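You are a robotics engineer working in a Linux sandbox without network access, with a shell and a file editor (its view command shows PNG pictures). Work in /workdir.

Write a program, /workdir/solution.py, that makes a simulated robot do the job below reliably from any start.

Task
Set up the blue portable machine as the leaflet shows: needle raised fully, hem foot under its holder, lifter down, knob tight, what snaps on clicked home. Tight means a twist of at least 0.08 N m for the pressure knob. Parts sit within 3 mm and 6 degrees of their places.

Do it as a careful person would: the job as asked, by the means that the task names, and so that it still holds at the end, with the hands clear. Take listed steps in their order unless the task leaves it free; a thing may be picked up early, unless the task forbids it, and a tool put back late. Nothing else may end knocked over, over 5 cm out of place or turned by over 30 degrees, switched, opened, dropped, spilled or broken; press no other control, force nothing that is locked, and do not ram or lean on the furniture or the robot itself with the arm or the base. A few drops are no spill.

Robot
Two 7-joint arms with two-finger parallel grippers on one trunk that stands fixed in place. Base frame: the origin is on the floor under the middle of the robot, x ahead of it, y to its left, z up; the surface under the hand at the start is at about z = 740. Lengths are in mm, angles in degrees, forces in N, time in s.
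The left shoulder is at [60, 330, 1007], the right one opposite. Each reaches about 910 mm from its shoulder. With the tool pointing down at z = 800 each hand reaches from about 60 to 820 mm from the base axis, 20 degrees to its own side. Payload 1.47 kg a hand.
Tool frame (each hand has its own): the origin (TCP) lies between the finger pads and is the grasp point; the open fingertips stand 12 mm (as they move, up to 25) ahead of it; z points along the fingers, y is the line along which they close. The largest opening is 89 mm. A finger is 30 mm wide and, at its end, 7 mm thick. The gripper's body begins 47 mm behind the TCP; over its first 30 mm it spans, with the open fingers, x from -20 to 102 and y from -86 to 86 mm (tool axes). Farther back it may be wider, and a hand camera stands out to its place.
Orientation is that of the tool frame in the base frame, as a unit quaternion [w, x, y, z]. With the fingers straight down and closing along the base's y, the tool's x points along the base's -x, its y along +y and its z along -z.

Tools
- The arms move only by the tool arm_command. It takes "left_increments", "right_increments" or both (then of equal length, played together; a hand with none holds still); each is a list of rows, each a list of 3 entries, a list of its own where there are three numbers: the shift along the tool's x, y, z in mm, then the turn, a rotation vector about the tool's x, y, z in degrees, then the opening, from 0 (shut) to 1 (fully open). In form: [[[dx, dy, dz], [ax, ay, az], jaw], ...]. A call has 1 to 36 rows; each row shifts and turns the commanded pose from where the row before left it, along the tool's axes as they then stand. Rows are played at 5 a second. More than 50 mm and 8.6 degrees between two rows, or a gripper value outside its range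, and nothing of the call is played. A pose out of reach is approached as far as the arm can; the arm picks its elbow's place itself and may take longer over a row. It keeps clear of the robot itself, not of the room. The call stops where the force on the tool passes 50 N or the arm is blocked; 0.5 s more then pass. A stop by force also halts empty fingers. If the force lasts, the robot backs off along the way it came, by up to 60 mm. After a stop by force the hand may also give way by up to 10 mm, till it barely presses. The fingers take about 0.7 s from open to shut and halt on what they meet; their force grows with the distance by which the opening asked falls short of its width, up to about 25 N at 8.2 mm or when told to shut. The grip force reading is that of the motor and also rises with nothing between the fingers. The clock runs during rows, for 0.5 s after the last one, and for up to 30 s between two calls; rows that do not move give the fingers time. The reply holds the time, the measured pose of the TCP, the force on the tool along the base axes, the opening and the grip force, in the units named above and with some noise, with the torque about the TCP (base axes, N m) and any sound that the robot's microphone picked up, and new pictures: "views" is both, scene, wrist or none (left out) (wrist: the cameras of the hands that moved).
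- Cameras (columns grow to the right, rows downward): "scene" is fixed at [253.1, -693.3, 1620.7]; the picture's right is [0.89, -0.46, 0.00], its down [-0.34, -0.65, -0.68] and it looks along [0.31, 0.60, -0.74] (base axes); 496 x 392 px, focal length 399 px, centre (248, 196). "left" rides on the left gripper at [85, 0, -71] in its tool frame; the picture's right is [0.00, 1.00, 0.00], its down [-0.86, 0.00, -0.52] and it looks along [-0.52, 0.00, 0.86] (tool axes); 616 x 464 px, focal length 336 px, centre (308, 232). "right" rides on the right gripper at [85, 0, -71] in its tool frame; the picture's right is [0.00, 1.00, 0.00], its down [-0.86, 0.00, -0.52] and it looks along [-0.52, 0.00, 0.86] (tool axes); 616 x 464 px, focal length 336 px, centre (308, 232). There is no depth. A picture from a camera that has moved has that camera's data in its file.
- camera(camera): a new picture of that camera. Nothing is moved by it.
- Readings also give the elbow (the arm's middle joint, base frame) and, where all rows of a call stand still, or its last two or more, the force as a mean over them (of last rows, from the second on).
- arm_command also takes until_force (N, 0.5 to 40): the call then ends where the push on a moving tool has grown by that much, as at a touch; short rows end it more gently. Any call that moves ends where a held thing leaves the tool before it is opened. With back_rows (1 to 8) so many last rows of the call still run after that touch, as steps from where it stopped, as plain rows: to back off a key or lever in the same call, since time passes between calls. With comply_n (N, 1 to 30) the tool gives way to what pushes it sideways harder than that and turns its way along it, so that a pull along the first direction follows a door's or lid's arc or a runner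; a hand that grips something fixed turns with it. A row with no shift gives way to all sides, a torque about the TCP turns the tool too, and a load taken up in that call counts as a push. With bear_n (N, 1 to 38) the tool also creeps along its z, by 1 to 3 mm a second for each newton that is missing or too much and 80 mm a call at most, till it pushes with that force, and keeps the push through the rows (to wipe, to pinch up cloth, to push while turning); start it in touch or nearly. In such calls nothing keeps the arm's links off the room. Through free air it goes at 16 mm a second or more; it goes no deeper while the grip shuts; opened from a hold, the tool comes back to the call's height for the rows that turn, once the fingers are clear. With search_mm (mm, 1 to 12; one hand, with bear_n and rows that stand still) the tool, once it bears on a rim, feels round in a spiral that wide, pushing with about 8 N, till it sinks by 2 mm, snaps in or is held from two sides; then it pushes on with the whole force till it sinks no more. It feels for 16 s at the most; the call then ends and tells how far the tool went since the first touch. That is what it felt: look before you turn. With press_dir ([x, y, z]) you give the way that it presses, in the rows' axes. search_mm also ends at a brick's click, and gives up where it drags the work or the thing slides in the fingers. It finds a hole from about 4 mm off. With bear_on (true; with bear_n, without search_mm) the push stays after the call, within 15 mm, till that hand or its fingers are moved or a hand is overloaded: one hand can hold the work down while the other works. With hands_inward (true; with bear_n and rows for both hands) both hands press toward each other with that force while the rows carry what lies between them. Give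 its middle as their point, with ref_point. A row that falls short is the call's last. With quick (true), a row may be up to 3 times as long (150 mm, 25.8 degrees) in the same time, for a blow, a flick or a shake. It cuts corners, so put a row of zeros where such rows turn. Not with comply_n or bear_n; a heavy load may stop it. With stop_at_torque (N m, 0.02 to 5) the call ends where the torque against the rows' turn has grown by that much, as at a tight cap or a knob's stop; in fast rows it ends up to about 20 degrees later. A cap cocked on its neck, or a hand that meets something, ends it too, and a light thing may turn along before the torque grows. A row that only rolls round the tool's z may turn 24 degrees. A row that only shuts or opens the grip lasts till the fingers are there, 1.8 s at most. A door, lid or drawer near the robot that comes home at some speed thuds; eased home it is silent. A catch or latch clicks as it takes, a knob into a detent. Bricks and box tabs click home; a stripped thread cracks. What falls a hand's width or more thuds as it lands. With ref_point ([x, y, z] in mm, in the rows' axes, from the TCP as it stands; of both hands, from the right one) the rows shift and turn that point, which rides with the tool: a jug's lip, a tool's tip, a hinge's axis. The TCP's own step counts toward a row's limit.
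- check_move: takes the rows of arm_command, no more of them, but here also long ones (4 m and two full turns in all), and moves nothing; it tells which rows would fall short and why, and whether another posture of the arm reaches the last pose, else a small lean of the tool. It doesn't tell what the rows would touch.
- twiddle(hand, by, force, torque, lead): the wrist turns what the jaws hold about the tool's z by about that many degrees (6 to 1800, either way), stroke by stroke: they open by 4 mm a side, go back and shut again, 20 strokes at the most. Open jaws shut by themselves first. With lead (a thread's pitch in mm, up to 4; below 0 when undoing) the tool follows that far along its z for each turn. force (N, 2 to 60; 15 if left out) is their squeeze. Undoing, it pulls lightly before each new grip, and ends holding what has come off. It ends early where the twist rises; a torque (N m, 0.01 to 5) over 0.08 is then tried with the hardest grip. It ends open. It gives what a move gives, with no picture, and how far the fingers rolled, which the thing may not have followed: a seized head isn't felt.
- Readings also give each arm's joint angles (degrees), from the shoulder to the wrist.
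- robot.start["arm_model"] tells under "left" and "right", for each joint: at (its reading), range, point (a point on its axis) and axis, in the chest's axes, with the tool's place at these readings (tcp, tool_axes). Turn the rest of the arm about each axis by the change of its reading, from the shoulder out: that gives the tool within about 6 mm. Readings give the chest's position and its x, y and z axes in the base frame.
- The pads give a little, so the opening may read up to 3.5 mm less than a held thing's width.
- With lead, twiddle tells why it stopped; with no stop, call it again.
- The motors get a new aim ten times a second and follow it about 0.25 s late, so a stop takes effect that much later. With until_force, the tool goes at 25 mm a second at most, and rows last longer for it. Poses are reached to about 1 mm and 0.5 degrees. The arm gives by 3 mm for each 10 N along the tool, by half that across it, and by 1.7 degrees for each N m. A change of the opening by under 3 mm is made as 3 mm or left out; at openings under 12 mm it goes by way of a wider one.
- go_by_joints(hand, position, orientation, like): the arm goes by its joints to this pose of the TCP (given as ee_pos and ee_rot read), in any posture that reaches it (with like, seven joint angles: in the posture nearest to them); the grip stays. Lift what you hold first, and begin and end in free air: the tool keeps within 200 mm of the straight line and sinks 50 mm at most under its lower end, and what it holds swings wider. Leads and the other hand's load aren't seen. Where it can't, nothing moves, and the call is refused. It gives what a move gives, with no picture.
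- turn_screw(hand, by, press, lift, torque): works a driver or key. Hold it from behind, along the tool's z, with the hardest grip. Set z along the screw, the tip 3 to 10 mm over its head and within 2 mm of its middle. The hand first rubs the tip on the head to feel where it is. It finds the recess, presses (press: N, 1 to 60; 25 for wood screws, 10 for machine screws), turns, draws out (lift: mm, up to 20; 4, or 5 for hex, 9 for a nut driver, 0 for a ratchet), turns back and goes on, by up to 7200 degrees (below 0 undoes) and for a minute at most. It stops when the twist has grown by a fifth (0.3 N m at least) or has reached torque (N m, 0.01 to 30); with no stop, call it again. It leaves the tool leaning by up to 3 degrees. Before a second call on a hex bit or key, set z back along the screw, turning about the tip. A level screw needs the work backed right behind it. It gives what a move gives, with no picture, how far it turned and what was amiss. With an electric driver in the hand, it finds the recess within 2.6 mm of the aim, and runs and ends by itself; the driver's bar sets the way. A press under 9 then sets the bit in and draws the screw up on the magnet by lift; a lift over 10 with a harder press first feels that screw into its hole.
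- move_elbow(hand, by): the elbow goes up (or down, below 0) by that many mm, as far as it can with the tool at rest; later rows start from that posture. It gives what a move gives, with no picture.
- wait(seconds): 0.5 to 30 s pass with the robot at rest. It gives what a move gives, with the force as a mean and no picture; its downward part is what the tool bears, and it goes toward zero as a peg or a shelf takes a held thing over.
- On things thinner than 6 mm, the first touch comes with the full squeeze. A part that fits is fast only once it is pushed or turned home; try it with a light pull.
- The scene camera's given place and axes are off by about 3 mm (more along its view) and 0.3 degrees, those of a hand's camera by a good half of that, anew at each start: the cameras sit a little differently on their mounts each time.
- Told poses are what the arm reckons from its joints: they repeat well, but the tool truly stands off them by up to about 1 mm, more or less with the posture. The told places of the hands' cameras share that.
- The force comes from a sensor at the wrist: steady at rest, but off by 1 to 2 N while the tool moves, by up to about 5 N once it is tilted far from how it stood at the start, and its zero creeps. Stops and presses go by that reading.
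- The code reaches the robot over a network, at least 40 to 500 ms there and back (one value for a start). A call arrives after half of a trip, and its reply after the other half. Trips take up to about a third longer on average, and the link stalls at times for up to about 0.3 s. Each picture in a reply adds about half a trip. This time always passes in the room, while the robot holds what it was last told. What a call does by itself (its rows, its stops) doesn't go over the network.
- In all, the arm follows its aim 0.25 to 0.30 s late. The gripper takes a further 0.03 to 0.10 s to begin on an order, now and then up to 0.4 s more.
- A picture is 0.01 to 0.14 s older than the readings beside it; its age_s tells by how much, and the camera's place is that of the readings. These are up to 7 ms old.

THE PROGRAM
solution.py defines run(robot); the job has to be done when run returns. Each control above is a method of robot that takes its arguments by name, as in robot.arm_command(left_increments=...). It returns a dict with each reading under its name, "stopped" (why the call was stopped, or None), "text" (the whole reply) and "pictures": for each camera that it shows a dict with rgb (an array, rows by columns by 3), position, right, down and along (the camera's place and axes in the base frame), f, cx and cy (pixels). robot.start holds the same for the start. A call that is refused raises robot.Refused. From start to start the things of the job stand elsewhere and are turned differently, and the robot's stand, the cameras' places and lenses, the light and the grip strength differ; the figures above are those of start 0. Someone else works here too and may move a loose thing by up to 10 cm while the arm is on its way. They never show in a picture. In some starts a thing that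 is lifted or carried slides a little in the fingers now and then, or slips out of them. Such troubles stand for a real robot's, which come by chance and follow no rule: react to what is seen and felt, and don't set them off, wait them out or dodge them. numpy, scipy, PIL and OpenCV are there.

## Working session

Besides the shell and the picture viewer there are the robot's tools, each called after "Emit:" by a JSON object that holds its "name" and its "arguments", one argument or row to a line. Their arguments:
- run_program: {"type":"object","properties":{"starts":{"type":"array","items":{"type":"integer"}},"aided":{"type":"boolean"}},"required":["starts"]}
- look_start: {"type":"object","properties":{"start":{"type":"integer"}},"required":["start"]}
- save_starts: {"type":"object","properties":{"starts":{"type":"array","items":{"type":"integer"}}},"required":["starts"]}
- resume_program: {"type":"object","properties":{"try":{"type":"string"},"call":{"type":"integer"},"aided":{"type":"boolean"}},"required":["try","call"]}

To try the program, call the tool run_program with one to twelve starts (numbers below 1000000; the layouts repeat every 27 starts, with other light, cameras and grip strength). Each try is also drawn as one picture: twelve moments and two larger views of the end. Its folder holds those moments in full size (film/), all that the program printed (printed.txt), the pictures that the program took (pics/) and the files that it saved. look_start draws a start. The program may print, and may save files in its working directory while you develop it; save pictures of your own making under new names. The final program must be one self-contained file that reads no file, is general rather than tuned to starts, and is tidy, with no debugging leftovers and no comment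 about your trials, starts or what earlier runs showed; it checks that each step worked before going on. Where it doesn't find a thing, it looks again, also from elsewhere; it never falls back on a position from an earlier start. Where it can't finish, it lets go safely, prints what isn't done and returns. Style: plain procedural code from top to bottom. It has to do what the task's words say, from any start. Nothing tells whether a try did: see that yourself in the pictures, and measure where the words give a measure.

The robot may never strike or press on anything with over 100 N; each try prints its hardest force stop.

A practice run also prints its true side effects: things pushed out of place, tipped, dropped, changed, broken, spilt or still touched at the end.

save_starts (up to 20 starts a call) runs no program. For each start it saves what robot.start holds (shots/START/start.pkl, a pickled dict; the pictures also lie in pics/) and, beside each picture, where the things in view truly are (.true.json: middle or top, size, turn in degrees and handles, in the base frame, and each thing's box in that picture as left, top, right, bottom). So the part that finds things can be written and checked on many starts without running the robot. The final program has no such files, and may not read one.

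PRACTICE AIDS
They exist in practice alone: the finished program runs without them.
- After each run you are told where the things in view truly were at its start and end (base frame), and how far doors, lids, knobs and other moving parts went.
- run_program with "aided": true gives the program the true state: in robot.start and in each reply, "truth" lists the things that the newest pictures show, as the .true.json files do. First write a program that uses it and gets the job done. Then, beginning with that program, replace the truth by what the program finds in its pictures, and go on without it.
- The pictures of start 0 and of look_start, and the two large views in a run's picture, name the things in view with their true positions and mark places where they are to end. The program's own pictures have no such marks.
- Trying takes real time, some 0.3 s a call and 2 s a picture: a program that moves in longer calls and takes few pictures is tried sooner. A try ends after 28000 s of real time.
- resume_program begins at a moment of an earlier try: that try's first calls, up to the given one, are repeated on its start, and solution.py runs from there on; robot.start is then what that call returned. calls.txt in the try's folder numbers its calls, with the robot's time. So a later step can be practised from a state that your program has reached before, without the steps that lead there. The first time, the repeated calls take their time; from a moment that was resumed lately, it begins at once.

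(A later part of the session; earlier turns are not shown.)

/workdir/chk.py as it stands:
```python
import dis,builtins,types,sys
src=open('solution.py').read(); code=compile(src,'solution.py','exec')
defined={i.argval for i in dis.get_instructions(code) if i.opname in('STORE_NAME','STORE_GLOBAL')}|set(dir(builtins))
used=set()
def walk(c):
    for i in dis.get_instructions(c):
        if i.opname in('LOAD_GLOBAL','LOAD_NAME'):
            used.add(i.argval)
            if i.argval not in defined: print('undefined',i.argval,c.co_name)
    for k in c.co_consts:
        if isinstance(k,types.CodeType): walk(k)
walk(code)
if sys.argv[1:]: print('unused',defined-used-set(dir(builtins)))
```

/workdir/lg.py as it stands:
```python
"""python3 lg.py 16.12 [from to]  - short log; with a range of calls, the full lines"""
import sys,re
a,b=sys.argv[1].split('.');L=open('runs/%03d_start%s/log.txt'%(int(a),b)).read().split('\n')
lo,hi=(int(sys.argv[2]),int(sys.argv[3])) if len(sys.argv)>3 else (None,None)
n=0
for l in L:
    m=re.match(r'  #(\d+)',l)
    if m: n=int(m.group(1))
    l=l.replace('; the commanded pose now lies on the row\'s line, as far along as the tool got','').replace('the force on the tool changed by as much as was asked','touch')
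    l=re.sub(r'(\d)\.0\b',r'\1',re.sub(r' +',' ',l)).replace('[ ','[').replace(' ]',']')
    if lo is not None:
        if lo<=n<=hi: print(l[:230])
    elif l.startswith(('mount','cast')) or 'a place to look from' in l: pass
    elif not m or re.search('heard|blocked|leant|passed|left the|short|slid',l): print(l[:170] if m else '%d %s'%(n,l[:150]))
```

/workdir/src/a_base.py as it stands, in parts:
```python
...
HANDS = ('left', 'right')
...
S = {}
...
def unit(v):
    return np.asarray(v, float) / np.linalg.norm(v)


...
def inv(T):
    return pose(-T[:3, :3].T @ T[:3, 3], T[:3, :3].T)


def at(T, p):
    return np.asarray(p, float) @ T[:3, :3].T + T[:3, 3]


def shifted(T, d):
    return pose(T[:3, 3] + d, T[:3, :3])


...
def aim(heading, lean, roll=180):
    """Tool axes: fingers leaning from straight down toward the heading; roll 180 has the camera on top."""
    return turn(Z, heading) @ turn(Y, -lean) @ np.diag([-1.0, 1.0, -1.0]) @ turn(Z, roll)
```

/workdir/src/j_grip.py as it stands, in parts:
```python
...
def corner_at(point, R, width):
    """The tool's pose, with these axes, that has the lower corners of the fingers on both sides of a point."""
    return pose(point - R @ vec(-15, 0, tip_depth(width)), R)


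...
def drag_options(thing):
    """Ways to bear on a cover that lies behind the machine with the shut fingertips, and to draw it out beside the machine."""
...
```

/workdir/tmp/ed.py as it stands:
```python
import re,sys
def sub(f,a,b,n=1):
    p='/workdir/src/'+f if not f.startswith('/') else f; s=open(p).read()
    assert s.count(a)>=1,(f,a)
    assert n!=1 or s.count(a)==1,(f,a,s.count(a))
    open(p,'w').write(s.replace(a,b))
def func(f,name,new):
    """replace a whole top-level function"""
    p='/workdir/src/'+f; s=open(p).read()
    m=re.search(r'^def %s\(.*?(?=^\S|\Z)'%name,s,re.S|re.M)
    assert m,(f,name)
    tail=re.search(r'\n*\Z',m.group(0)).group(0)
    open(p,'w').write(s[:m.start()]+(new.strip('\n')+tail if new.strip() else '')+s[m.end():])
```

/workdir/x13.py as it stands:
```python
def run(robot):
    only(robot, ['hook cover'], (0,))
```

Emit:
{"name": "run_program", "arguments": {
  "starts": [84,78,20,57]
}}

```text
start 84: the program ran to its end; ended at 133 s after 42 calls; force stops 0; side effects: none; picture: runs/048_start84/film.png
truly, at the start (base frame, mm): bobbin case middle [602.0, 412.0, 750.0], turned -100.0 degrees; wound bobbin middle [580.0, 345.0, 750.0], turned -100.0 degrees; bed extension middle [522.0, 60.0, 765.0], turned -179.0 degrees; rolled hem foot middle [527.0, 426.0, 758.0], turned -100.0 degrees; spool felt middle [464.0, -245.0, 754.0], turned -73.0 degrees; cotton reel middle [583.0, -209.0, 765.0], turned -73.0 degrees; spool felt middle [482.0, -307.0, 754.0], turned -73.0 degrees; cotton reel middle [602.0, -271.0, 765.0], turned -73.0 degrees; hook cover middle [845.0, 75.0, 746.0], turned -141.0 degrees; unwound bobbin middle [520.0, 355.0, 750.0], turned -100.0 degrees; pressure knob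 middle [628.0, 319.0, 752.0], turned -100.0 degrees; spool post middle [641.0, -192.0, 784.0], turned -73.0 degrees; spool cap middle [523.0, -227.0, 751.0], turned -73.0 degrees; spool post middle [655.0, -240.0, 784.0], turned -73.0 degrees; spool cap middle [542.0, -290.0, 751.0], turned -73.0 degrees; balance wheel middle [698.0, -139.0, 926.0], turned to -0.0 degrees (shut 0.0, open 200.0)
truly, at the end (base frame, mm): bobbin case middle [602.0, 412.0, 750.0], turned -100.0 degrees; bed extension middle [522.0, 60.0, 765.0], turned -179.0 degrees; spool felt middle [464.0, -245.0, 754.0], turned -73.0 degrees; cotton reel middle [583.0, -209.0, 765.0], turned -73.0 degrees; spool felt middle [482.0, -307.0, 754.0], turned -73.0 degrees; cotton reel middle [602.0, -271.0, 765.0], turned -73.0 degrees; hook cover middle [843.0, -16.0, 746.0], turned -142.0 degrees; pressure knob middle [628.0, 319.0, 752.0], turned -100.0 degrees; spool post middle [641.0, -192.0, 784.0], turned -73.0 degrees; spool cap middle [523.0, -227.0, 751.0], turned -73.0 degrees; spool post middle [655.0, -240.0, 784.0], turned -73.0 degrees; spool cap middle [542.0, -290.0, 751.0], turned -73.0 degrees; balance wheel middle [698.0, -139.0, 926.0], turned to -0.0 degrees (shut 0.0, open 200.0); foot lifter middle [661.0, 74.0, 890.0], turned to 0.1 degrees (shut 0.0, open 50.0); spool parts tray middle [563.0, -262.0, 748.0], turned -73.0 degrees; hook parts tray middle [605.0, 376.0, 748.0], turned -100.0 degrees
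truly, parts that move: balance wheel turns from 0 (shut) to 200 (open) degrees: -0 at the start, -0 to -0 on the way, -0 at the end; foot lifter turns from 0 (shut) to 50 (open) degrees: 0.1 at the start, 0.1 to 0.1 on the way, 0.1 at the end
Trying again: no arm reaches the hook cover
Trying again: no arm reaches the hook cover
Trying again: no arm reaches the hook cover
Trying again: no arm reaches the hook cover
Trying again: no arm reaches the hook cover
Trying again: no arm reaches the hook cover
Trying again: no arm reaches the hook cover
Trying again: no arm reaches the hook cover
Not done: hook cover no arm reaches the hook cover

start 78: the program ran to its end; ended at 381 s after 151 calls; force stops 0; side effects: none; picture: runs/048_start78/film.png
truly, at the start (base frame, mm): bobbin case middle [556.0, 311.0, 750.0], turned -70.0 degrees; wound bobbin middle [571.0, 242.0, 750.0], turned -70.0 degrees; bed extension middle [456.0, -165.0, 765.0], turned 64.0 degrees; rolled hem foot middle [485.0, 286.0, 758.0], turned -70.0 degrees; spool felt middle [631.0, -349.0, 754.0], turned -110.0 degrees; cotton reel middle [749.0, -392.0, 765.0], turned -110.0 degrees; spool felt middle [609.0, -411.0, 754.0], turned -110.0 degrees; cotton reel middle [726.0, -453.0, 765.0], turned -110.0 degrees; hook cover middle [851.0, 72.0, 746.0], turned 135.0 degrees; unwound bobbin middle [514.0, 221.0, 750.0], turned -70.0 degrees; pressure knob middle [625.0, 244.0, 752.0], turned -70.0 degrees; spool post middle [805.0, -412.0, 784.0], turned -110.0 degrees; spool cap middle [689.0, -370.0, 751.0], turned -110.0 degrees; spool post middle [788.0, -459.0, 784.0], turned -110.0 degrees; spool cap middle [667.0, -432.0, 751.0], turned -110.0 degrees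; foot lifter middle [661.0, -27.0, 890.0], turned to 0.1 degrees (shut 0.0, open 50.0)
truly, at the end (base frame, mm): bobbin case middle [556.0, 311.0, 750.0], turned -70.0 degrees; wound bobbin middle [571.0, 242.0, 750.0], turned -70.0 degrees; bed extension middle [456.0, -165.0, 765.0], turned 64.0 degrees; rolled hem foot middle [485.0, 286.0, 758.0], turned -70.0 degrees; spool felt middle [631.0, -349.0, 754.0], turned -110.0 degrees; cotton reel middle [749.0, -392.0, 765.0], turned -110.0 degrees; spool felt middle [609.0, -411.0, 754.0], turned -110.0 degrees; cotton reel middle [726.0, -453.0, 765.0], turned -110.0 degrees; hook cover middle [922.0, 20.0, 746.0], turned 134.0 degrees; unwound bobbin middle [514.0, 221.0, 750.0], turned -70.0 degrees; pressure knob middle [625.0, 244.0, 752.0], turned -70.0 degrees; spool post middle [805.0, -412.0, 784.0], turned -110.0 degrees; spool cap middle [689.0, -370.0, 751.0], turned -110.0 degrees; spool post middle [788.0, -459.0, 784.0], turned -110.0 degrees; spool cap middle [667.0, -432.0, 751.0], turned -110.0 degrees; balance wheel middle [698.0, -240.0, 926.0], turned to -0.0 degrees (shut 0.0, open 200.0)
truly, parts that move: foot lifter turns from 0 (shut) to 50 (open) degrees: 0.1 at the start, 0.1 to 0.1 on the way, 0.1 at the end; balance wheel turns from 0 (shut) to 200 (open) degrees: -0 at the start, -0 to -0 on the way, -0 at the end; foot holder slides from 0 (shut) to 9 (open) mm: 0 at the start, 0 to 0 on the way, 0 at the end
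Trying again: the hook cover cannot be gripped as it has to be
Trying again: the hook cover cannot be gripped as it has to be
Trying again: no arm reaches the hook cover
Trying again: no arm reaches the hook cover
Trying again: no arm reaches the hook cover
Trying again: no arm reaches the hook cover
Trying again: no arm reaches the hook cover
Trying again: no arm reaches the hook cover
Not done: hook cover no arm reaches the hook cover

start 20: the program ran to its end; ended at 387 s after 185 calls; force stops 0; side effects: none; picture: runs/048_start20/film.png
truly, at the start (base frame, mm): bobbin case middle [571.0, 412.0, 750.0], turned -95.0 degrees; wound bobbin middle [555.0, 344.0, 750.0], turned -95.0 degrees; bed extension middle [428.0, 99.0, 765.0], turned -146.0 degrees; rolled hem foot middle [496.0, 421.0, 758.0], turned -95.0 degrees; spool felt middle [595.0, -296.0, 754.0], turned -65.0 degrees; cotton reel middle [709.0, -243.0, 765.0], turned -65.0 degrees; spool felt middle [623.0, -355.0, 754.0], turned -65.0 degrees; cotton reel middle [736.0, -302.0, 765.0], turned -65.0 degrees; hook cover middle [778.0, 63.0, 746.0], turned -37.0 degrees; unwound bobbin middle [495.0, 349.0, 750.0], turned -95.0 degrees; pressure knob middle [605.0, 322.0, 752.0], turned -95.0 degrees; spool post middle [763.0, -218.0, 784.0], turned -65.0 degrees; spool cap middle [652.0, -270.0, 751.0], turned -65.0 degrees; spool post middle [784.0, -263.0, 784.0], turned -65.0 degrees; spool cap middle [679.0, -329.0, 751.0], turned -65.0 degrees; balance wheel middle [648.0, -140.0, 926.0], turned to -0.0 degrees (shut 0.0, open 200.0)
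truly, at the end (base frame, mm): bobbin case middle [571.0, 412.0, 750.0], turned -95.0 degrees; bed extension middle [428.0, 99.0, 765.0], turned -146.0 degrees; rolled hem foot middle [496.0, 421.0, 758.0], turned -95.0 degrees; spool felt middle [595.0, -296.0, 754.0], turned -65.0 degrees; cotton reel middle [709.0, -243.0, 765.0], turned -65.0 degrees; spool felt middle [623.0, -355.0, 754.0], turned -65.0 degrees; cotton reel middle [736.0, -302.0, 765.0], turned -65.0 degrees; hook cover middle [593.0, 135.0, 804.0], turned -90.0 degrees; pressure knob middle [605.0, 322.0, 752.0], turned -95.0 degrees; spool post middle [763.0, -218.0, 784.0], turned -65.0 degrees; spool cap middle [652.0, -270.0, 751.0], turned -65.0 degrees; spool post middle [784.0, -263.0, 784.0], turned -65.0 degrees; spool cap middle [679.0, -329.0, 751.0], turned -65.0 degrees; balance wheel middle [648.0, -139.0, 926.0], turned to -0.0 degrees (shut 0.0, open 200.0); foot lifter middle [611.0, 73.0, 890.0], turned to 0.2 degrees (shut 0.0, open 50.0); hook parts tray middle [578.0, 377.0, 748.0], turned -95.0 degrees
truly, parts that move: balance wheel turns from 0 (shut) to 200 (open) degrees: -0 at the start, -0 to -0 on the way, -0 at the end; foot lifter turns from 0 (shut) to 50 (open) degrees: 0.1 at the start, 0.1 to 0.2 on the way, 0.2 at the end; needle rod slides from -1 (shut) to 21 (open) mm: -0 at the start, -0 to -0 on the way, -0 at the end
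Trying again: the hook cover cannot be gripped as it has to be
Trying again: the hook cover cannot be gripped as it has to be

start 57: the program ran to its end; ended at 344 s after 175 calls; force stops 0; side effects: none; picture: runs/048_start57/film.png
truly, at the start (base frame, mm): bobbin case middle [602.0, 412.0, 750.0], turned -100.0 degrees; wound bobbin middle [580.0, 345.0, 750.0], turned -100.0 degrees; bed extension middle [522.0, 60.0, 765.0], turned -179.0 degrees; rolled hem foot middle [528.0, 426.0, 758.0], turned -100.0 degrees; spool felt middle [464.0, -245.0, 754.0], turned -73.0 degrees; cotton reel middle [583.0, -209.0, 765.0], turned -73.0 degrees; spool felt middle [482.0, -308.0, 754.0], turned -73.0 degrees; cotton reel middle [602.0, -272.0, 765.0], turned -73.0 degrees; hook cover middle [845.0, 75.0, 746.0], turned -141.0 degrees; unwound bobbin middle [521.0, 355.0, 750.0], turned -100.0 degrees; pressure knob middle [628.0, 319.0, 752.0], turned -100.0 degrees; spool post middle [641.0, -192.0, 784.0], turned -73.0 degrees; spool cap middle [523.0, -228.0, 751.0], turned -73.0 degrees; spool post middle [655.0, -240.0, 784.0], turned -73.0 degrees; spool cap middle [542.0, -290.0, 751.0], turned -73.0 degrees; balance wheel middle [698.0, -140.0, 926.0], turned to -0.0 degrees (shut 0.0, open 200.0)
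truly, at the end (base frame, mm): bobbin case middle [602.0, 412.0, 750.0], turned -100.0 degrees; wound bobbin middle [580.0, 345.0, 750.0], turned -100.0 degrees; bed extension middle [522.0, 60.0, 765.0], turned -179.0 degrees; rolled hem foot middle [528.0, 426.0, 758.0], turned -100.0 degrees; spool felt middle [464.0, -245.0, 754.0], turned -73.0 degrees; cotton reel middle [583.0, -209.0, 765.0], turned -73.0 degrees; spool felt middle [482.0, -308.0, 754.0], turned -73.0 degrees; cotton reel middle [602.0, -272.0, 765.0], turned -73.0 degrees; hook cover middle [643.0, 135.0, 804.0], turned -90.0 degrees; pressure knob middle [628.0, 319.0, 752.0], turned -100.0 degrees; spool post middle [641.0, -192.0, 784.0], turned -73.0 degrees; spool cap middle [523.0, -228.0, 751.0], turned -73.0 degrees; spool post middle [655.0, -240.0, 784.0], turned -73.0 degrees; spool cap middle [542.0, -290.0, 751.0], turned -73.0 degrees; balance wheel middle [698.0, -140.0, 926.0], turned to -0.0 degrees (shut 0.0, open 200.0); foot lifter middle [661.0, 73.0, 890.0], turned to 0.2 degrees (shut 0.0, open 50.0)
truly, parts that move: balance wheel turns from 0 (shut) to 200 (open) degrees: -0 at the start, -0 to -0 on the way, -0 at the end; foot lifter turns from 0 (shut) to 50 (open) degrees: 0.1 at the start, 0.1 to 0.2 on the way, 0.2 at the end; foot holder slides from 0 (shut) to 9 (open) mm: 0 at the start, 0 to 0 on the way, 0 at the end; needle rod slides from -1 (shut) to 21 (open) mm: -0 at the start, -0 to -0 on the way, -0 at the end
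Trying again: the hook cover cannot be gripped as it has to be
```

```bash
cd /workdir && python3 lg.py 48.57 18 90 | cut -c1-170; python3 lg.py 48.84 | tail -30 | head -14 | cut -c1-170; grep -E "not where it was seen|does not stay" runs/0{3,4}*/printed.txt | sed 's/printed.txt:Trying again://; s/runs.//' | sort -u | cut -c1-90
```

```text
 #18 t36 l [440.1 313.3 1130.3] F [-0.3 0.6 0.1] tz 0.00 w 88.8 travel 
 #19 t37 r [606.8 -253.4 975.2] F [0.1 0.5 -0.3] tz -0.00 w 88.8 travel 
begin_at a place to look from 0.1s ('right', 'cost 69', 'head 0 lean 31', [3, -1, 6, 130, -12, 22, 18])
 #20 t38 r [606.7 -253.5 975.1] F [0. 0.6 -0.3] tz -0.01 w 88.8 
 #21 P5 picture right w 88.8
notice 3.9s post(641,-191,745|0 0.96) reel(602,-271,744|0 0.93 yellow) reel(583,-208,744|0 0.93 red) cap(544,-288,750|0 0.88) felt(462,-244,749|0 0.87) felt(481,-307,748|
 #22 t44 r [440. -314.2 1129.5] F [0. 0.6 -0.2] tz 0.01 w 88.8 travel 
 #23 t46 l [417.4 116.5 975.1] F [-0.7 0.1 -0.1] tz 0.00 w 88.8 travel 
begin_at a place to look from 0.1s ('left', 'cost 63', 'head 0 lean 31', [31, -26, 6, 150, -28, 34, 57])
 #24 t46 l [417.3 116.5 975.] F [-0.6 0.4 0.2] tz -0.00 w 88.8 
 #25 P6 picture left w 88.8
notice 4.0s bobbin(580,343,744|0 1.00 red) bobbin(521,353,744|0 0.99 ) extension(521,59,740|-88 0.97) knob(628,318,743|0 0.66)
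 #26 t53 l [751.5 136.7 1095.4] F [0. 0.4 0.2] tz -0.00 w 88.8 travel 
begin_at a place to look from 0.0s ('left', 'cost 91', 'head 0 lean 39', [17, 21, 1, 84, -20, 37, 30])
 #27 t54 l [751. 136.5 1095.3] F [-0.5 0.2 0.1] tz -0.01 w 88.8 
 #28 P7 picture left w 88.8
notice 2.7s cover(844,74,743|-51 0.72)
 #29 t70 l [751. 136.4 1095.2] F [-0.7 0.6 0.] tz -0.01 w 0 
 #30 t72 l [693.3 152.2 1245.] F [-0.2 0.7 -0.1] tz 0.01 w 0 travel 
 #31 t75 l [746.7 254.3 1055.3] F [-0.1 0.4 -0.1] tz -0.00 w 0 
 #32 t77 l [806.5 247.7 794.2] F [-0.8 0.3 -0.2] tz -0.01 w 0 
begin_at the hook cover 12.6s ('left', 'cost 647', 'head -59 lean 65', [-32, 70, 44, 72, 43, 36, -114])
 #33 t80 l [855.2 111.1 795.] F [-0.4 1. 0.] tz -0.00 w 0 
 #34 t84 l [855.9 111.2 767.6] F [-0.6 1.1 1.8] tz -0.00 w 0 until_force=3 
 #35 t88 l [805.5 248.1 763.6] F [0.4 -1.1 4.] tz -0.00 w 0 bear_n=4 
 #36 t90 l [805.2 247.6 786.5] F [-0.5 0.1 -0.5] tz -0.00 w 0 
 #37 t91 l [805.1 247.7 827.3] F [-0.3 0.9 -0.4] tz -0.00 w 0 travel 
 #38 t93 l [748.8 257.7 927.4] F [-0.3 0.7 -0.3] tz 0.00 w 0 
 #39 t94 l [748.9 257.8 927.8] F [-0.4 0.7 -0.2] tz 0.00 w 88.8 
begin_at a place to look from 0.1s ('left', 'cost 113', 'head -45 lean 39', [4, 30, -4, 94, 52, 37, -82])
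 #40 t95 l [748.9 257.8 927.8] F [-0.5 0.6 0.] tz 0.00 w 88.8 
 #41 P8 picture left w 88.8
notice 4.3s cover(835,96,740|-49 0.86)
 #42 t110 l [748.9 257.8 927.8] F [-0.3 0.6 -0.1] tz 0.00 w 0 
 #43 t112 l [806.6 245.3 794.3] F [-0.5 0.9 -0.3] tz 0.01 w 0 travel 
begin_at the hook cover 9.1s ('left', 'cost 586', 'head -59 lean 58', [-26, 66, 36, 72, 41, 36, -106])
 #44 t115 l [848.2 130.8 793.9] F [0. 0.5 0.] tz 0.00 w 0 
 #45 t119 l [848.2 130.5 769.4] F [-0.1 0.8 0.3] tz -0.00 w 0 until_force=3 stopped in row 15 (left hand): touch
 #46 t123 l [807.4 245.4 765.4] F [0.5 -1.2 4.1] tz -0.00 w 0 bear_n=4 
 #47 t125 l [806.9 247. 787.9] F [0. 1.1 -0.3] tz 0.00 w 0 
 #48 t126 l [807.8 244.3 791.1] F [-0.3 1. 0.2] tz 0.00 w 0 until_force=6 
 #49 t127 l [748.8 258.1 927.6] F [0. 0.8 0.2] tz 0.01 w 0 travel 
 #50 t129 l [748.1 257.6 927.2] F [0. 0.8 -0.2] tz 0.00 w 88.8 
begin_at a place to look from 0.1s ('left', 'cost 113', 'head -45 lean 39', [4, 30, -5, 94, 53, 37, -82])
 #51 t130 l [748.1 257.6 927.2] F [0.1 0.7 -0.5] tz 0.01 w 88.8 
 #52 P9 picture left w 88.8
notice 4.4s cover(828,116,740|-49 0.84)
 #53 t143 l [748.1 257.6 927.2] F [-0.1 0.7 -0.3] tz 0.00 w 0 
 #54 t144 l [806.7 245.1 794.7] F [-0.5 0.7 -0.1] tz -0.00 w 0 travel 
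begin_at the hook cover 6.9s ('left', 'cost 551', 'head -59 lean 58', [-15, 61, 17, 70, 62, 44, -114])
 #55 t147 l [841.4 152.2 794.] F [0.2 0.6 -0.4] tz 0.01 w 0 
 #56 t151 l [840.2 150.7 769.3] F [0.3 0.9 0.4] tz -0.00 w 0 until_force=3 stopped in row 15 (left hand): touch
 #57 t155 l [807.5 244.3 765.3] F [0.6 -2.3 4.4] tz -0.00 w 0 bear_n=4 
 #58 t156 l [806.8 245.1 787.7] F [0. 0.9 -0.6] tz 0.00 w 0 
 #59 t158 l [748.2 257.6 927.9] F [0. 0.6 -0.3] tz 0.01 w 0 travel 
 #60 t159 l [748.3 257.8 927.5] F [-0.3 0.6 -0.1] tz 0.01 w 88.8 
begin_at a place to look from 0.1s ('left', 'cost 112', 'head -45 lean 39', [4, 29, -4, 95, 53, 37, -82])
 #61 t160 l [748.3 257.8 927.5] F [-0.4 0.7 0.] tz -0.00 w 88.8 
 #62 P10 picture left w 88.8
notice 5.1s cover(820,139,741|-48 0.83)
 #63 t174 l [748.3 257.7 927.5] F [-0.3 0.5 -0.1] tz 0.01 w 0 
 #64 t175 l [808.8 242. 796.5] F [-0.6 1.1 -0.5] tz 0.01 w 0 travel 
begin_at the hook cover 6.3s ('left', 'cost 527', 'head -59 lean 50', [-7, 59, 7, 68, 59, 46, -105])
 #65 t177 l [833.8 170.6 795.8] F [-0.1 0.6 -0.4] tz 0.00 w 0 
 #66 t181 l [834.9 170.9 770.9] F [0.3 0.9 0.2] tz 0.01 w 0 until_force=3 stopped in row 15 (left hand): touch
 #67 t184 l [809.6 242.9 766.9] F [0.4 -1.2 3.1] tz -0.00 w 0 bear_n=4 
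 #68 t186 l [808.6 242.8 789.7] F [-0.4 0.5 -0.6] tz 0.01 w 0 
 #69 t187 l [748.4 257.8 927.4] F [-0.5 0.6 -0.5] tz 0.00 w 0 travel 
 #70 t189 l [748.7 257.8 927.5] F [-0.2 0.8 -0.2] tz 0.00 w 88.8 
begin_at a place to look from 0.1s ('left', 'cost 112', 'head -45 lean 39', [4, 30, -4, 94, 52, 37, -82])
 #71 t189 l [748.7 257.8 927.4] F [-0.4 0.6 -0.2] tz 0.00 w 88.8 
 #72 P11 picture left w 88.8
notice 4.5s cover(814,157,741|-48 0.84)
 #73 t198 l [748.7 257.7 927.4] F [-0.7 0.4 0.2] tz 0.01 w 0 
 #74 t199 l [814.2 233.9 797.3] F [-0.4 0.5 -0.5] tz 0.00 w 0 travel 
begin_at the hook cover 2.3s ('left', 'cost 512', 'head -50 lean 50', [3, 56, -4, 74, 76, 39, -106])
 #75 t201 l [834.3 178.7 796.2] F [-0.3 1. -0.6] tz -0.00 w 0 
 #76 t205 l [834.4 179.5 770.6] F [-0.4 0.4 0.3] tz 0.01 w 0 until_force=3 stopped in row 15 (left hand): touch
 #77 t208 l [815.8 232.2 770.7] F [0.7 -1.8 4.7] tz -0.02 w 0 bear_n=4 
 #78 t209 l [814.9 233.8 792.3] F [-0.3 0.5 -0.6] tz 0.00 w 0 
 #79 t210 l [816.5 232. 796.] F [-0.5 0.2 -0.4] tz 0.01 w 0 until_force=6 
 #80 t212 l [748.3 257.6 927.5] F [-0.1 0.1 -0.7] tz 0.00 w 0 travel 
 #81 t213 l [748.3 257.6 927.6] F [-0.1 0.4 -0.2] tz 0.00 w 88.8 
begin_at a place to look from 0.1s ('left', 'cost 112', 'head -45 lean 39', [4, 29, -4, 95, 53, 37, -82])
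 #82 t214 l [748.3 257.6 927.6] F [-0.1 0.5 0.] tz 0.00 w 88.8 
 #83 P12 picture left w 88.8
notice 4.3s cover(805,185,741|-46 0.83)
!! Trying again: the hook cover cannot be gripped as it has to be
 #84 t222 l [748.3 257.5 927.6] F [-0.1 0.6 0.] tz 0.00 w 0 
 #85 t223 l [812. 215.9 797.8] F [-0.9 0.2 -0.7] tz 0.01 w 0 travel 
begin_at the hook cover 1.2s ('left', 'cost 514', 'head -50 lean 50', [5, 55, -3, 74, 76, 38, -105])
 #86 t224 l [821.3 189.2 796.4] F [-0.6 0.6 -0.4] tz 0.01 w 0 
 #87 t228 l [821.4 189.3 771.] F [-1.2 0.5 2.7] tz 0.00 w 0 until_force=3 
 #88 t229 l [820.8 189.2 770.8] F [0. 0.6 0.4] tz 0.01 w 0 
 #89 t231 l [811.7 213.9 770.8] F [1.1 -1.4 4.8] tz 0.00 w 0 bear_n=4 
 #90 t232 l [810.6 215.6 792.5] F [-0.5 0.6 -0.6] tz 0.01 w 0 
11 machine [644.25, 137.83, 740, -0.25]
11 notice 5.9s bobbin(581,349,743|0 1.00 red) bobbin(522,359,743|0 0.99 ) extension(523,62,738|-88 0.97) reel(584,-205,744|0 0.93 red) reel(603,-267,743|
15 notice 3.9s bobbin(578,345,744|0 1.00 red) bobbin(520,356,745|0 0.99 ) case(600,412,748|0 0.87) foot(526,425,757|-8 0.75) knob(626,320,744|0 0.67)
15 ===== fit hook cover call 15 t 26 cpu 11
17 notice 4.1s bobbin(578,345,745|0 1.00 red) case(600,412,748|0 0.87) bobbin(520,356,746|0 0.99 ) foot(526,426,757|-8 0.75) knob(626,320,744|0 0.67)
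18  OTHER POSTURE [6, -43, -2, 138, -4, 54, 6] [-4, -1, 13, 130, -11, 21, 18] [2, -1, 6, 130, -12, 22, 19]
21 notice 3.9s cap(545,-286,749|0 0.90) reel(585,-207,745|0 0.93 red) felt(482,-305,748|0 0.86) felt(464,-243,748|0 0.86) reel(603,-269,744|0 0.92 yellow
25 notice 4.0s bobbin(578,345,744|0 1.00 red) bobbin(520,356,744|0 0.99 ) extension(520,61,738|-88 0.97) knob(627,320,743|0 0.67)
28 notice 2.6s cover(843,75,740|-51 0.71)
32 begin_at the hook cover 11.6s ('left', 'cost 644', 'head -59 lean 58', [-36, 75, 54, 73, 10, 30, -90])
41 notice 4.3s cover(841,-16,739|-52 0.86)
41 begin_at the hook cover 15.2s no arm reaches the hook cover
41 !! Trying again: no arm reaches the hook cover
41 begin_at the hook cover 15.6s no arm reaches the hook cover
030_start12/ the left spool post is not where it was seen
032_start10/printed.txt:Giving up: the hook cover is not where it was seen. Not done: hook
032_start15/ the right spool post is not where it was seen
032_start15/printed.txt:Giving up: the right spool post is not where it was seen. Not done
032_start2/ the right spool post is not where it was seen
033_start1/ the right spool cap does not stay where it was seen
033_start1/ the right spool cap is not where it was seen
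033_start13/ the bed extension does not stay where it was seen
033_start13/ the bed extension is not where it was seen
033_start15/ the bed extension is not where it was seen
033_start2/ the pressure knob is not where it was seen
033_start3/ the hem foot is not where it was seen
034_start19/ the yellow reel does not stay where it was seen
034_start19/ the yellow reel is not where it was seen
034_start27/ the left spool cap does not stay where it was seen
034_start27/ the left spool cap is not where it was seen
034_start33/ the hem foot is not where it was seen
034_start33/ the right spool cap is not where it was seen
034_start9/ the bed extension does not stay where it was seen
034_start9/ the bed extension is not where it was seen
038_start2/ the hem foot is not where it was seen
038_start4/ the hem foot is not where it was seen
038_start4/printed.txt:Not done: hem foot the hem foot is not where it was seen
039_start10/printed.txt:Not done: hem foot the hem foot is not where it was seen
040_start10/printed.txt:Not done: hem foot the hem foot is not where it was seen
043_start20/ the hook cover is not where it was seen
044_start20/ the hook cover is not where it was seen
044_start20/printed.txt:Not done: hook cover the hook cover is not where it was seen
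045_start45/ the pressure knob does not stay where it was seen
045_start45/ the pressure knob is not where it was seen
045_start60/ the wound bobbin does not stay where it was seen
045_start60/ the wound bobbin is not where it was seen
046_start36/ the yellow reel does not stay where it was seen
046_start36/ the yellow reel is not where it was seen
046_start39/ the red reel does not stay where it was seen
046_start39/ the red reel is not where it was seen
046_start46/ the empty bobbin does not stay where it was seen
046_start46/ the empty bobbin is not where it was seen
046_start48/ the bobbin case does not stay where it was seen
046_start48/ the bobbin case is not where it was seen
047_start52/ the bobbin case does not stay where it was seen
047_start52/ the bobbin case is not where it was seen
047_start78/ the hook cover does not stay where it was seen
047_start78/ the hook cover is not where it was seen
```

```bash
cd /workdir && python3 lg.py 48.78 | grep -E "notice|begin_at the|Trying" | cut -c1-150 | head -40; python3 lg.py 48.20 | grep -E "notice|begin_at the|Trying" | cut -c1-150 | tail -32
```

```text
11 notice 5.9s bobbin(570,243,743|0 1.00 ) bobbin(513,222,743|0 0.93 ) felt(630,-349,749|0 0.79) case(555,311,742|0 0.71) knob(624,245,743|0 0.67) cap
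15 notice 4.2s bobbin(570,241,743|0 1.00 ) bobbin(514,221,743|0 0.99 ) case(557,311,748|0 0.91) foot(484,285,756|20 0.84) knob(625,244,745|0 0.67)
17 notice 4.1s bobbin(570,242,743|0 1.00 ) bobbin(514,221,743|0 0.99 ) case(557,311,748|0 0.92) foot(484,285,755|20 0.84) knob(625,244,745|0 0.67)
21 notice 3.9s post(805,-411,745|0 0.97) reel(748,-390,745|0 0.92 red) reel(726,-451,744|0 0.91 yellow) felt(631,-348,752|0 0.89) cap(688,-368,750|0 0
25 notice 4.0s bobbin(572,242,744|0 1.00 red) bobbin(516,222,743|0 1.00 ) extension(455,-163,740|153 0.93) knob(627,244,743|0 0.69)
28 notice 2.5s cover(851,72,743|-135 0.75)
31 begin_at the hook cover 5.7s ('left', 'cost 524', 'head -59 lean 50', [3, 51, 7, 82, 70, 35, -110])
40 notice 4.4s cover(850,70,742|-135 0.88)
42 begin_at the hook cover 5.0s ('left', 'cost 520', 'head -59 lean 50', [2, 51, 9, 82, 70, 34, -110])
51 notice 4.2s cover(850,71,741|-135 0.89)
53 begin_at the hook cover 5.1s ('left', 'cost 520', 'head -59 lean 50', [2, 51, 9, 82, 69, 34, -110])
62 notice 4.5s cover(850,71,742|-135 0.89)
64 begin_at the hook cover 5.1s ('left', 'cost 520', 'head -59 lean 50', [3, 51, 8, 82, 69, 34, -110])
73 notice 5.4s cover(850,71,742|-135 0.88)
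75 begin_at the hook cover 5.6s ('left', 'cost 520', 'head -59 lean 50', [2, 51, 9, 82, 70, 34, -110])
84 notice 4.5s cover(851,71,741|-135 0.88)
84 !! Trying again: the hook cover cannot be gripped as it has to be
86 begin_at the hook cover 2.9s ('left', 'cost 532', 'head -39 lean 58', [8, 48, 5, 88, 113, 24, -134])
95 notice 4.2s cover(851,71,742|-135 0.89)
97 begin_at the hook cover 3.0s ('left', 'cost 531', 'head -39 lean 58', [8, 48, 6, 88, 112, 23, -134])
106 notice 4.0s cover(849,73,742|-135 0.87)
108 begin_at the hook cover 2.3s ('left', 'cost 526', 'head -59 lean 50', [2, 51, 9, 82, 69, 34, -110])
117 notice 4.1s cover(847,73,742|-135 0.88)
119 begin_at the hook cover 2.7s ('left', 'cost 530', 'head -59 lean 50', [2, 51, 9, 82, 69, 34, -110])
128 notice 3.9s cover(846,73,742|-136 0.88)
130 begin_at the hook cover 1.9s ('left', 'cost 523', 'head -59 lean 50', [3, 51, 8, 82, 70, 35, -110])
139 notice 4.0s cover(846,74,741|-136 0.89)
139 !! Trying again: the hook cover cannot be gripped as it has to be
141 begin_at the hook cover 1.5s ('left', 'cost 528', 'head -59 lean 50', [2, 51, 9, 82, 69, 34, -110])
150 notice 4.0s cover(921,17,741|-136 0.91)
150 begin_at the hook cover 16.3s no arm reaches the hook cover
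150 !! Trying again: no arm reaches the hook cover
150 begin_at the hook cover 16.6s no arm reaches the hook cover
150 !! Trying again: no arm reaches the hook cover
150 begin_at the hook cover 16.3s no arm reaches the hook cover
150 !! Trying again: no arm reaches the hook cover
150 begin_at the hook cover 16.4s no arm reaches the hook cover
150 !! Trying again: no arm reaches the hook cover
150 begin_at the hook cover 17.2s no arm reaches the hook cover
150 !! Trying again: no arm reaches the hook cover
11 notice 6.1s bobbin(554,343,744|0 1.00 ) bobbin(494,350,744|0 0.99 ) extension(428,99,740|-56 0.95) post(782,-260,747|0 0.90) reel(734,-298,746|0 0.
15 notice 4.2s bobbin(555,343,744|0 1.00 ) bobbin(495,349,743|0 0.99 ) case(571,412,749|0 0.86) foot(496,420,757|-4 0.74) knob(605,322,744|0 0.67)
17 begin_at the hook cover 3.9s ('left', 'cost 527', 'head -80 lean 58', [-14, 59, 9, 71, 58, 66, -122])
25 notice 4.4s cover(774,86,740|51 0.93)
27 begin_at the hook cover 3.9s ('left', 'cost 515', 'head -79 lean 50', [-8, 56, 2, 72, 56, 64, -118])
35 notice 4.5s cover(770,103,740|51 0.92)
37 begin_at the hook cover 1.7s ('left', 'cost 511', 'head -79 lean 50', [-7, 56, 2, 71, 56, 64, -118])
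45 notice 4.4s cover(766,119,741|50 0.91)
47 begin_at the hook cover 1.9s ('left', 'cost 511', 'head -79 lean 50', [-8, 56, 2, 71, 56, 64, -118])
55 notice 4.5s cover(763,135,741|50 0.90)
57 begin_at the hook cover 2.0s ('left', 'cost 511', 'head -79 lean 50', [-8, 56, 2, 72, 56, 64, -118])
65 notice 4.6s cover(760,149,741|49 0.89)
65 !! Trying again: the hook cover cannot be gripped as it has to be
67 begin_at the hook cover 1.9s ('left', 'cost 525', 'head -70 lean 58', [-13, 54, 11, 80, 65, 54, -122])
75 notice 5.3s cover(755,166,742|49 0.89)
77 begin_at the hook cover 1.3s ('left', 'cost 516', 'head -80 lean 58', [-14, 54, 8, 80, 60, 64, -126])
85 notice 4.6s cover(752,178,742|49 0.87)
87 begin_at the hook cover 1.3s ('left', 'cost 514', 'head -80 lean 58', [-8, 53, 4, 79, 65, 64, -126])
95 notice 4.2s cover(747,197,742|49 0.84) knob(604,322,744|0 0.67) post(733,228,748|0 0.45)
96 begin_at the hook cover 1.0s ('left', 'cost 521', 'head -49 lean 26', [-17, 36, 25, 98, 8, 30, -54])
98 notice 1.4s cover(748,196,741|49 0.84)
131 begin_at the hook cover 0.1s ('right', 'cost 66', 'head -60 lean 51', [71, 33, -4, 105, -37, 82, 146])
133 notice 1.2s cover(401,-63,739|-60 0.91)
148 !! Trying again: the hook cover cannot be gripped as it has to be
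157 begin_at the place of the hook cover 0.3s ('right', 'cost 83', 'head 0 lean 52', [68, 51, -6, 80, 113, -46, -66])
171 begin_at the place of the hook cover 0.1s ('right', 'cost 124', 'head 0 lean 51', [64, 51, 0, 78, 113, -48, -70])
179 begin_at the place of the hook cover 0.1s ('right', 'cost 122', 'head 0 lean 51', [65, 51, -1, 81, 109, -48, -65])
```

```bash
cd /workdir && cat > tmp/e5.py <<'EOF'
import sys; sys.path.insert(0,'/workdir/tmp')
from ed import *
func('j_grip.py','drag_options','''def drag_options(thing):
    """Ways to bear on a cover that lies behind the machine with the shut fingertips, and to draw it out beside the machine.

    The fingertips slide on it as they draw, so the farther in they begin, the better."""
    P, M, options = thing['T'], S['machine'], []
    x, y, _ = at(inv(M), P[:3, 3])
    if thing['kind'] == 'cover' and x > 120 and -310 < y < 50:
        for hand, end in zip(HANDS, ((152, 75), (152, -335))):
            shift = (at(M, (*end, 0)) - P[:3, 3]) * (1, 1, 0)
            for point in at(P, [(a, b, 3) for a in (-17, 0, 17) for b in (-29, -10, 10, 29)]):
                cost = 630 + 3 * (point - P[:3, 3]) @ unit(shift)
                for T in [corner_at(point, aim(heading, lean), 0) for heading in range(-90, 91, 10) for lean in (50, 58, 66)]:
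                    way = [shifted(T, 25 * Z + shift), shifted(T, 25 * Z), T, shifted(T, shift / 3), shifted(T, shift)]
                    options.append(dict(hand=hand, way=way, width=0, gape=0, margin=4, cost=cost, thing=thing, shift=shift, end=end))
    return options
''')
EOF
python3 tmp/e5.py && python3 build.py dev.py x13.py && python3 chk.py
```

```text
(no output)
```

Emit:
{"name": "run_program", "arguments": {
  "starts": [57,20,30,74,51]
}}

```text
start 57: the program ran to its end; ended at 337 s after 164 calls; force stops 0; side effects: none; picture: runs/049_start57/film.png
truly, at the start (base frame, mm): bobbin case middle [602.0, 412.0, 750.0], turned -100.0 degrees; wound bobbin middle [580.0, 345.0, 750.0], turned -100.0 degrees; bed extension middle [522.0, 60.0, 765.0], turned -179.0 degrees; rolled hem foot middle [528.0, 426.0, 758.0], turned -100.0 degrees; spool felt middle [464.0, -245.0, 754.0], turned -73.0 degrees; cotton reel middle [583.0, -209.0, 765.0], turned -73.0 degrees; spool felt middle [482.0, -308.0, 754.0], turned -73.0 degrees; cotton reel middle [602.0, -272.0, 765.0], turned -73.0 degrees; hook cover middle [845.0, 75.0, 746.0], turned -141.0 degrees; unwound bobbin middle [521.0, 355.0, 750.0], turned -100.0 degrees; pressure knob middle [628.0, 319.0, 752.0], turned -100.0 degrees; spool post middle [641.0, -192.0, 784.0], turned -73.0 degrees; spool cap middle [523.0, -228.0, 751.0], turned -73.0 degrees; spool post middle [655.0, -240.0, 784.0], turned -73.0 degrees; spool cap middle [542.0, -290.0, 751.0], turned -73.0 degrees; balance wheel middle [698.0, -140.0, 926.0], turned to -0.0 degrees (shut 0.0, open 200.0)
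truly, at the end (base frame, mm): bobbin case middle [602.0, 412.0, 750.0], turned -100.0 degrees; wound bobbin middle [580.0, 345.0, 750.0], turned -100.0 degrees; bed extension middle [522.0, 60.0, 765.0], turned -179.0 degrees; rolled hem foot middle [528.0, 426.0, 758.0], turned -100.0 degrees; spool felt middle [464.0, -245.0, 754.0], turned -73.0 degrees; cotton reel middle [583.0, -209.0, 765.0], turned -73.0 degrees; spool felt middle [482.0, -308.0, 754.0], turned -73.0 degrees; cotton reel middle [602.0, -272.0, 765.0], turned -73.0 degrees; hook cover middle [643.0, 135.0, 804.0], turned -90.0 degrees; pressure knob middle [628.0, 319.0, 752.0], turned -100.0 degrees; spool post middle [641.0, -192.0, 784.0], turned -73.0 degrees; spool cap middle [523.0, -228.0, 751.0], turned -73.0 degrees; spool post middle [655.0, -240.0, 784.0], turned -73.0 degrees; spool cap middle [542.0, -290.0, 751.0], turned -73.0 degrees; balance wheel middle [698.0, -140.0, 926.0], turned to -0.0 degrees (shut 0.0, open 200.0); foot lifter middle [661.0, 73.0, 890.0], turned to 0.2 degrees (shut 0.0, open 50.0)
truly, parts that move: balance wheel turns from 0 (shut) to 200 (open) degrees: -0 at the start, -0 to -0 on the way, -0 at the end; foot lifter turns from 0 (shut) to 50 (open) degrees: 0.1 at the start, 0.1 to 0.2 on the way, 0.2 at the end; foot holder slides from 0 (shut) to 9 (open) mm: 0 at the start, 0 to 0 on the way, 0 at the end; needle rod slides from -1 (shut) to 21 (open) mm: -0 at the start, -0 to -0 on the way, -0 at the end
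Trying again: the hook cover cannot be gripped as it has to be

start 20: the program ran to its end; ended at 425 s after 247 calls; force stops 0; side effects: none; picture: runs/049_start20/film.png
truly, at the start (base frame, mm): bobbin case middle [571.0, 412.0, 750.0], turned -95.0 degrees; wound bobbin middle [555.0, 344.0, 750.0], turned -95.0 degrees; bed extension middle [428.0, 99.0, 765.0], turned -146.0 degrees; rolled hem foot middle [496.0, 421.0, 758.0], turned -95.0 degrees; spool felt middle [595.0, -296.0, 754.0], turned -65.0 degrees; cotton reel middle [709.0, -243.0, 765.0], turned -65.0 degrees; spool felt middle [623.0, -355.0, 754.0], turned -65.0 degrees; cotton reel middle [736.0, -302.0, 765.0], turned -65.0 degrees; hook cover middle [778.0, 63.0, 746.0], turned -37.0 degrees; unwound bobbin middle [495.0, 349.0, 750.0], turned -95.0 degrees; pressure knob middle [605.0, 322.0, 752.0], turned -95.0 degrees; spool post middle [763.0, -218.0, 784.0], turned -65.0 degrees; spool cap middle [652.0, -270.0, 751.0], turned -65.0 degrees; spool post middle [784.0, -263.0, 784.0], turned -65.0 degrees; spool cap middle [679.0, -329.0, 751.0], turned -65.0 degrees; balance wheel middle [648.0, -140.0, 926.0], turned to -0.0 degrees (shut 0.0, open 200.0)
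truly, at the end (base frame, mm): bobbin case middle [571.0, 412.0, 750.0], turned -95.0 degrees; bed extension middle [428.0, 99.0, 765.0], turned -146.0 degrees; rolled hem foot middle [496.0, 421.0, 758.0], turned -95.0 degrees; spool felt middle [595.0, -296.0, 754.0], turned -65.0 degrees; cotton reel middle [709.0, -243.0, 765.0], turned -65.0 degrees; spool felt middle [623.0, -355.0, 754.0], turned -65.0 degrees; cotton reel middle [736.0, -302.0, 765.0], turned -65.0 degrees; hook cover middle [593.0, 135.0, 804.0], turned -90.0 degrees; pressure knob middle [605.0, 322.0, 752.0], turned -95.0 degrees; spool post middle [763.0, -218.0, 784.0], turned -65.0 degrees; spool cap middle [652.0, -270.0, 751.0], turned -65.0 degrees; spool post middle [784.0, -263.0, 784.0], turned -65.0 degrees; spool cap middle [679.0, -329.0, 751.0], turned -65.0 degrees; balance wheel middle [648.0, -139.0, 926.0], turned to -0.0 degrees (shut 0.0, open 200.0); foot lifter middle [611.0, 73.0, 890.0], turned to 0.2 degrees (shut 0.0, open 50.0); hook parts tray middle [578.0, 377.0, 748.0], turned -95.0 degrees
truly, parts that move: balance wheel turns from 0 (shut) to 200 (open) degrees: -0 at the start, -0 to -0 on the way, -0 at the end; foot lifter turns from 0 (shut) to 50 (open) degrees: 0.1 at the start, 0.1 to 0.2 on the way, 0.2 at the end; needle rod slides from -1 (shut) to 21 (open) mm: -0 at the start, -0 to -0 on the way, -0 at the end
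Trying again: the hook cover does not stay where it was seen
Trying again: the hook cover is not where it was seen

start 30: the program ran to its end; ended at 308 s after 134 calls; force stops 0; side effects: none; picture: runs/049_start30/film.png
truly, at the start (base frame, mm): bobbin case middle [602.0, 412.0, 750.0], turned -100.0 degrees; wound bobbin middle [580.0, 345.0, 750.0], turned -100.0 degrees; bed extension middle [522.0, 60.0, 765.0], turned -179.0 degrees; rolled hem foot middle [528.0, 426.0, 758.0], turned -100.0 degrees; spool felt middle [464.0, -245.0, 754.0], turned -73.0 degrees; cotton reel middle [583.0, -209.0, 765.0], turned -73.0 degrees; spool felt middle [482.0, -308.0, 754.0], turned -73.0 degrees; cotton reel middle [602.0, -272.0, 765.0], turned -73.0 degrees; hook cover middle [845.0, 75.0, 746.0], turned -141.0 degrees; unwound bobbin middle [521.0, 355.0, 750.0], turned -100.0 degrees; pressure knob middle [628.0, 319.0, 752.0], turned -100.0 degrees; spool post middle [641.0, -192.0, 784.0], turned -73.0 degrees; spool cap middle [523.0, -228.0, 751.0], turned -73.0 degrees; spool post middle [655.0, -240.0, 784.0], turned -73.0 degrees; spool cap middle [542.0, -290.0, 751.0], turned -73.0 degrees; balance wheel middle [698.0, -140.0, 926.0], turned to -0.0 degrees (shut 0.0, open 200.0)
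truly, at the end (base frame, mm): bobbin case middle [602.0, 412.0, 750.0], turned -100.0 degrees; bed extension middle [522.0, 60.0, 765.0], turned -179.0 degrees; rolled hem foot middle [528.0, 426.0, 758.0], turned -100.0 degrees; spool felt middle [464.0, -245.0, 754.0], turned -73.0 degrees; cotton reel middle [583.0, -209.0, 765.0], turned -73.0 degrees; spool felt middle [482.0, -308.0, 754.0], turned -73.0 degrees; cotton reel middle [602.0, -272.0, 765.0], turned -73.0 degrees; hook cover middle [643.0, 135.0, 804.0], turned -90.0 degrees; pressure knob middle [628.0, 319.0, 752.0], turned -100.0 degrees; spool post middle [641.0, -192.0, 784.0], turned -73.0 degrees; spool cap middle [523.0, -228.0, 751.0], turned -73.0 degrees; spool post middle [655.0, -240.0, 784.0], turned -73.0 degrees; spool cap middle [542.0, -290.0, 751.0], turned -73.0 degrees; balance wheel middle [698.0, -140.0, 926.0], turned to -0.0 degrees (shut 0.0, open 200.0); foot lifter middle [661.0, 73.0, 890.0], turned to 0.2 degrees (shut 0.0, open 50.0); spool parts tray middle [563.0, -263.0, 748.0], turned -73.0 degrees
truly, parts that move: balance wheel turns from 0 (shut) to 200 (open) degrees: -0 at the start, -0 to -0 on the way, -0 at the end; foot lifter turns from 0 (shut) to 50 (open) degrees: 0.1 at the start, 0.1 to 0.2 on the way, 0.2 at the end; needle rod slides from -1 (shut) to 21 (open) mm: -0 at the start, -0 to -0 on the way, -0 at the end

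start 74: the program ran to its end; ended at 198 s after 114 calls; force stops 0; side effects: none; picture: runs/049_start74/film.png
truly, at the start (base frame, mm): bobbin case middle [571.0, 412.0, 750.0], turned -95.0 degrees; wound bobbin middle [555.0, 344.0, 750.0], turned -95.0 degrees; bed extension middle [428.0, 99.0, 765.0], turned -146.0 degrees; rolled hem foot middle [496.0, 421.0, 758.0], turned -95.0 degrees; spool felt middle [595.0, -296.0, 754.0], turned -65.0 degrees; cotton reel middle [709.0, -243.0, 765.0], turned -65.0 degrees; spool felt middle [623.0, -355.0, 754.0], turned -65.0 degrees; cotton reel middle [736.0, -302.0, 765.0], turned -65.0 degrees; hook cover middle [778.0, 63.0, 746.0], turned -37.0 degrees; unwound bobbin middle [495.0, 349.0, 750.0], turned -95.0 degrees; pressure knob middle [605.0, 322.0, 752.0], turned -95.0 degrees; spool post middle [763.0, -218.0, 784.0], turned -65.0 degrees; spool cap middle [652.0, -270.0, 751.0], turned -65.0 degrees; spool post middle [784.0, -263.0, 784.0], turned -65.0 degrees; spool cap middle [679.0, -329.0, 751.0], turned -65.0 degrees; balance wheel middle [648.0, -140.0, 926.0], turned to -0.0 degrees (shut 0.0, open 200.0)
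truly, at the end (base frame, mm): wound bobbin middle [555.0, 344.0, 750.0], turned -95.0 degrees; bed extension middle [428.0, 99.0, 765.0], turned -146.0 degrees; spool felt middle [595.0, -296.0, 754.0], turned -65.0 degrees; cotton reel middle [709.0, -243.0, 765.0], turned -65.0 degrees; spool felt middle [623.0, -355.0, 754.0], turned -65.0 degrees; cotton reel middle [736.0, -302.0, 765.0], turned -65.0 degrees; hook cover middle [593.0, 135.0, 804.0], turned -90.0 degrees; pressure knob middle [605.0, 322.0, 752.0], turned -95.0 degrees; spool post middle [763.0, -218.0, 784.0], turned -65.0 degrees; spool cap middle [652.0, -270.0, 751.0], turned -65.0 degrees; spool post middle [784.0, -263.0, 784.0], turned -65.0 degrees; spool cap middle [679.0, -329.0, 751.0], turned -65.0 degrees; balance wheel middle [648.0, -140.0, 926.0], turned to -0.0 degrees (shut 0.0, open 200.0); foot lifter middle [611.0, 73.0, 890.0], turned to 0.2 degrees (shut 0.0, open 50.0); needle rod middle [637.0, 134.0, 846.0], slid to -0.0 (shut -1.0, open 21.0); foot holder middle [650.0, 135.0, 841.0], slid to 0.0 (shut 0.0, open 9.0)
truly, parts that move: balance wheel turns from 0 (shut) to 200 (open) degrees: -0 at the start, -0 to -0 on the way, -0 at the end; foot lifter turns from 0 (shut) to 50 (open) degrees: 0.1 at the start, 0.1 to 0.2 on the way, 0.2 at the end; needle rod slides from -1 (shut) to 21 (open) mm: -0 at the start, -0 to -0 on the way, -0 at the end; foot holder slides from 0 (shut) to 9 (open) mm: 0 at the start, 0 to 0 on the way, 0 at the end
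A view is left out: no arm reaches a place to look from

start 51: the program ran to its end; ended at 174 s after 101 calls; force stops 0; side effects: none; picture: runs/049_start51/film.png
truly, at the start (base frame, mm): bobbin case middle [556.0, 311.0, 750.0], turned -70.0 degrees; wound bobbin middle [571.0, 242.0, 750.0], turned -70.0 degrees; bed extension middle [456.0, -165.0, 765.0], turned 64.0 degrees; rolled hem foot middle [484.0, 286.0, 758.0], turned -70.0 degrees; spool felt middle [631.0, -349.0, 754.0], turned -110.0 degrees; cotton reel middle [749.0, -392.0, 765.0], turned -110.0 degrees; spool felt middle [609.0, -410.0, 754.0], turned -110.0 degrees; cotton reel middle [727.0, -453.0, 765.0], turned -110.0 degrees; hook cover middle [851.0, 73.0, 746.0], turned 135.0 degrees; unwound bobbin middle [514.0, 222.0, 750.0], turned -70.0 degrees; pressure knob middle [625.0, 244.0, 752.0], turned -70.0 degrees; spool post middle [805.0, -412.0, 784.0], turned -110.0 degrees; spool cap middle [689.0, -370.0, 751.0], turned -110.0 degrees; spool post middle [788.0, -459.0, 784.0], turned -110.0 degrees; spool cap middle [667.0, -431.0, 751.0], turned -110.0 degrees; foot lifter middle [661.0, -26.0, 890.0], turned to 0.1 degrees (shut 0.0, open 50.0)
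truly, at the end (base frame, mm): bobbin case middle [556.0, 311.0, 750.0], turned -70.0 degrees; wound bobbin middle [571.0, 242.0, 750.0], turned -70.0 degrees; bed extension middle [456.0, -165.0, 765.0], turned 64.0 degrees; rolled hem foot middle [484.0, 286.0, 758.0], turned -70.0 degrees; spool felt middle [631.0, -349.0, 754.0], turned -110.0 degrees; cotton reel middle [749.0, -392.0, 765.0], turned -110.0 degrees; spool felt middle [609.0, -410.0, 754.0], turned -110.0 degrees; cotton reel middle [727.0, -453.0, 765.0], turned -110.0 degrees; hook cover middle [643.0, 35.0, 804.0], turned -90.0 degrees; unwound bobbin middle [514.0, 222.0, 750.0], turned -70.0 degrees; pressure knob middle [625.0, 244.0, 752.0], turned -70.0 degrees; spool post middle [805.0, -412.0, 784.0], turned -110.0 degrees; spool cap middle [689.0, -370.0, 751.0], turned -110.0 degrees; spool post middle [788.0, -459.0, 784.0], turned -110.0 degrees; spool cap middle [667.0, -431.0, 751.0], turned -110.0 degrees; balance wheel middle [698.0, -239.0, 926.0], turned to -0.0 degrees (shut 0.0, open 200.0)
truly, parts that move: foot lifter turns from 0 (shut) to 50 (open) degrees: 0.1 at the start, 0.1 to 0.2 on the way, 0.2 at the end; balance wheel turns from 0 (shut) to 200 (open) degrees: -0 at the start, -0 to -0 on the way, -0 at the end; foot holder slides from 0 (shut) to 9 (open) mm: 0 at the start, 0 to 0 on the way, 0 at the end; needle rod slides from -1 (shut) to 21 (open) mm: -0 at the start, -0 to -0 on the way, -0 at the end
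```

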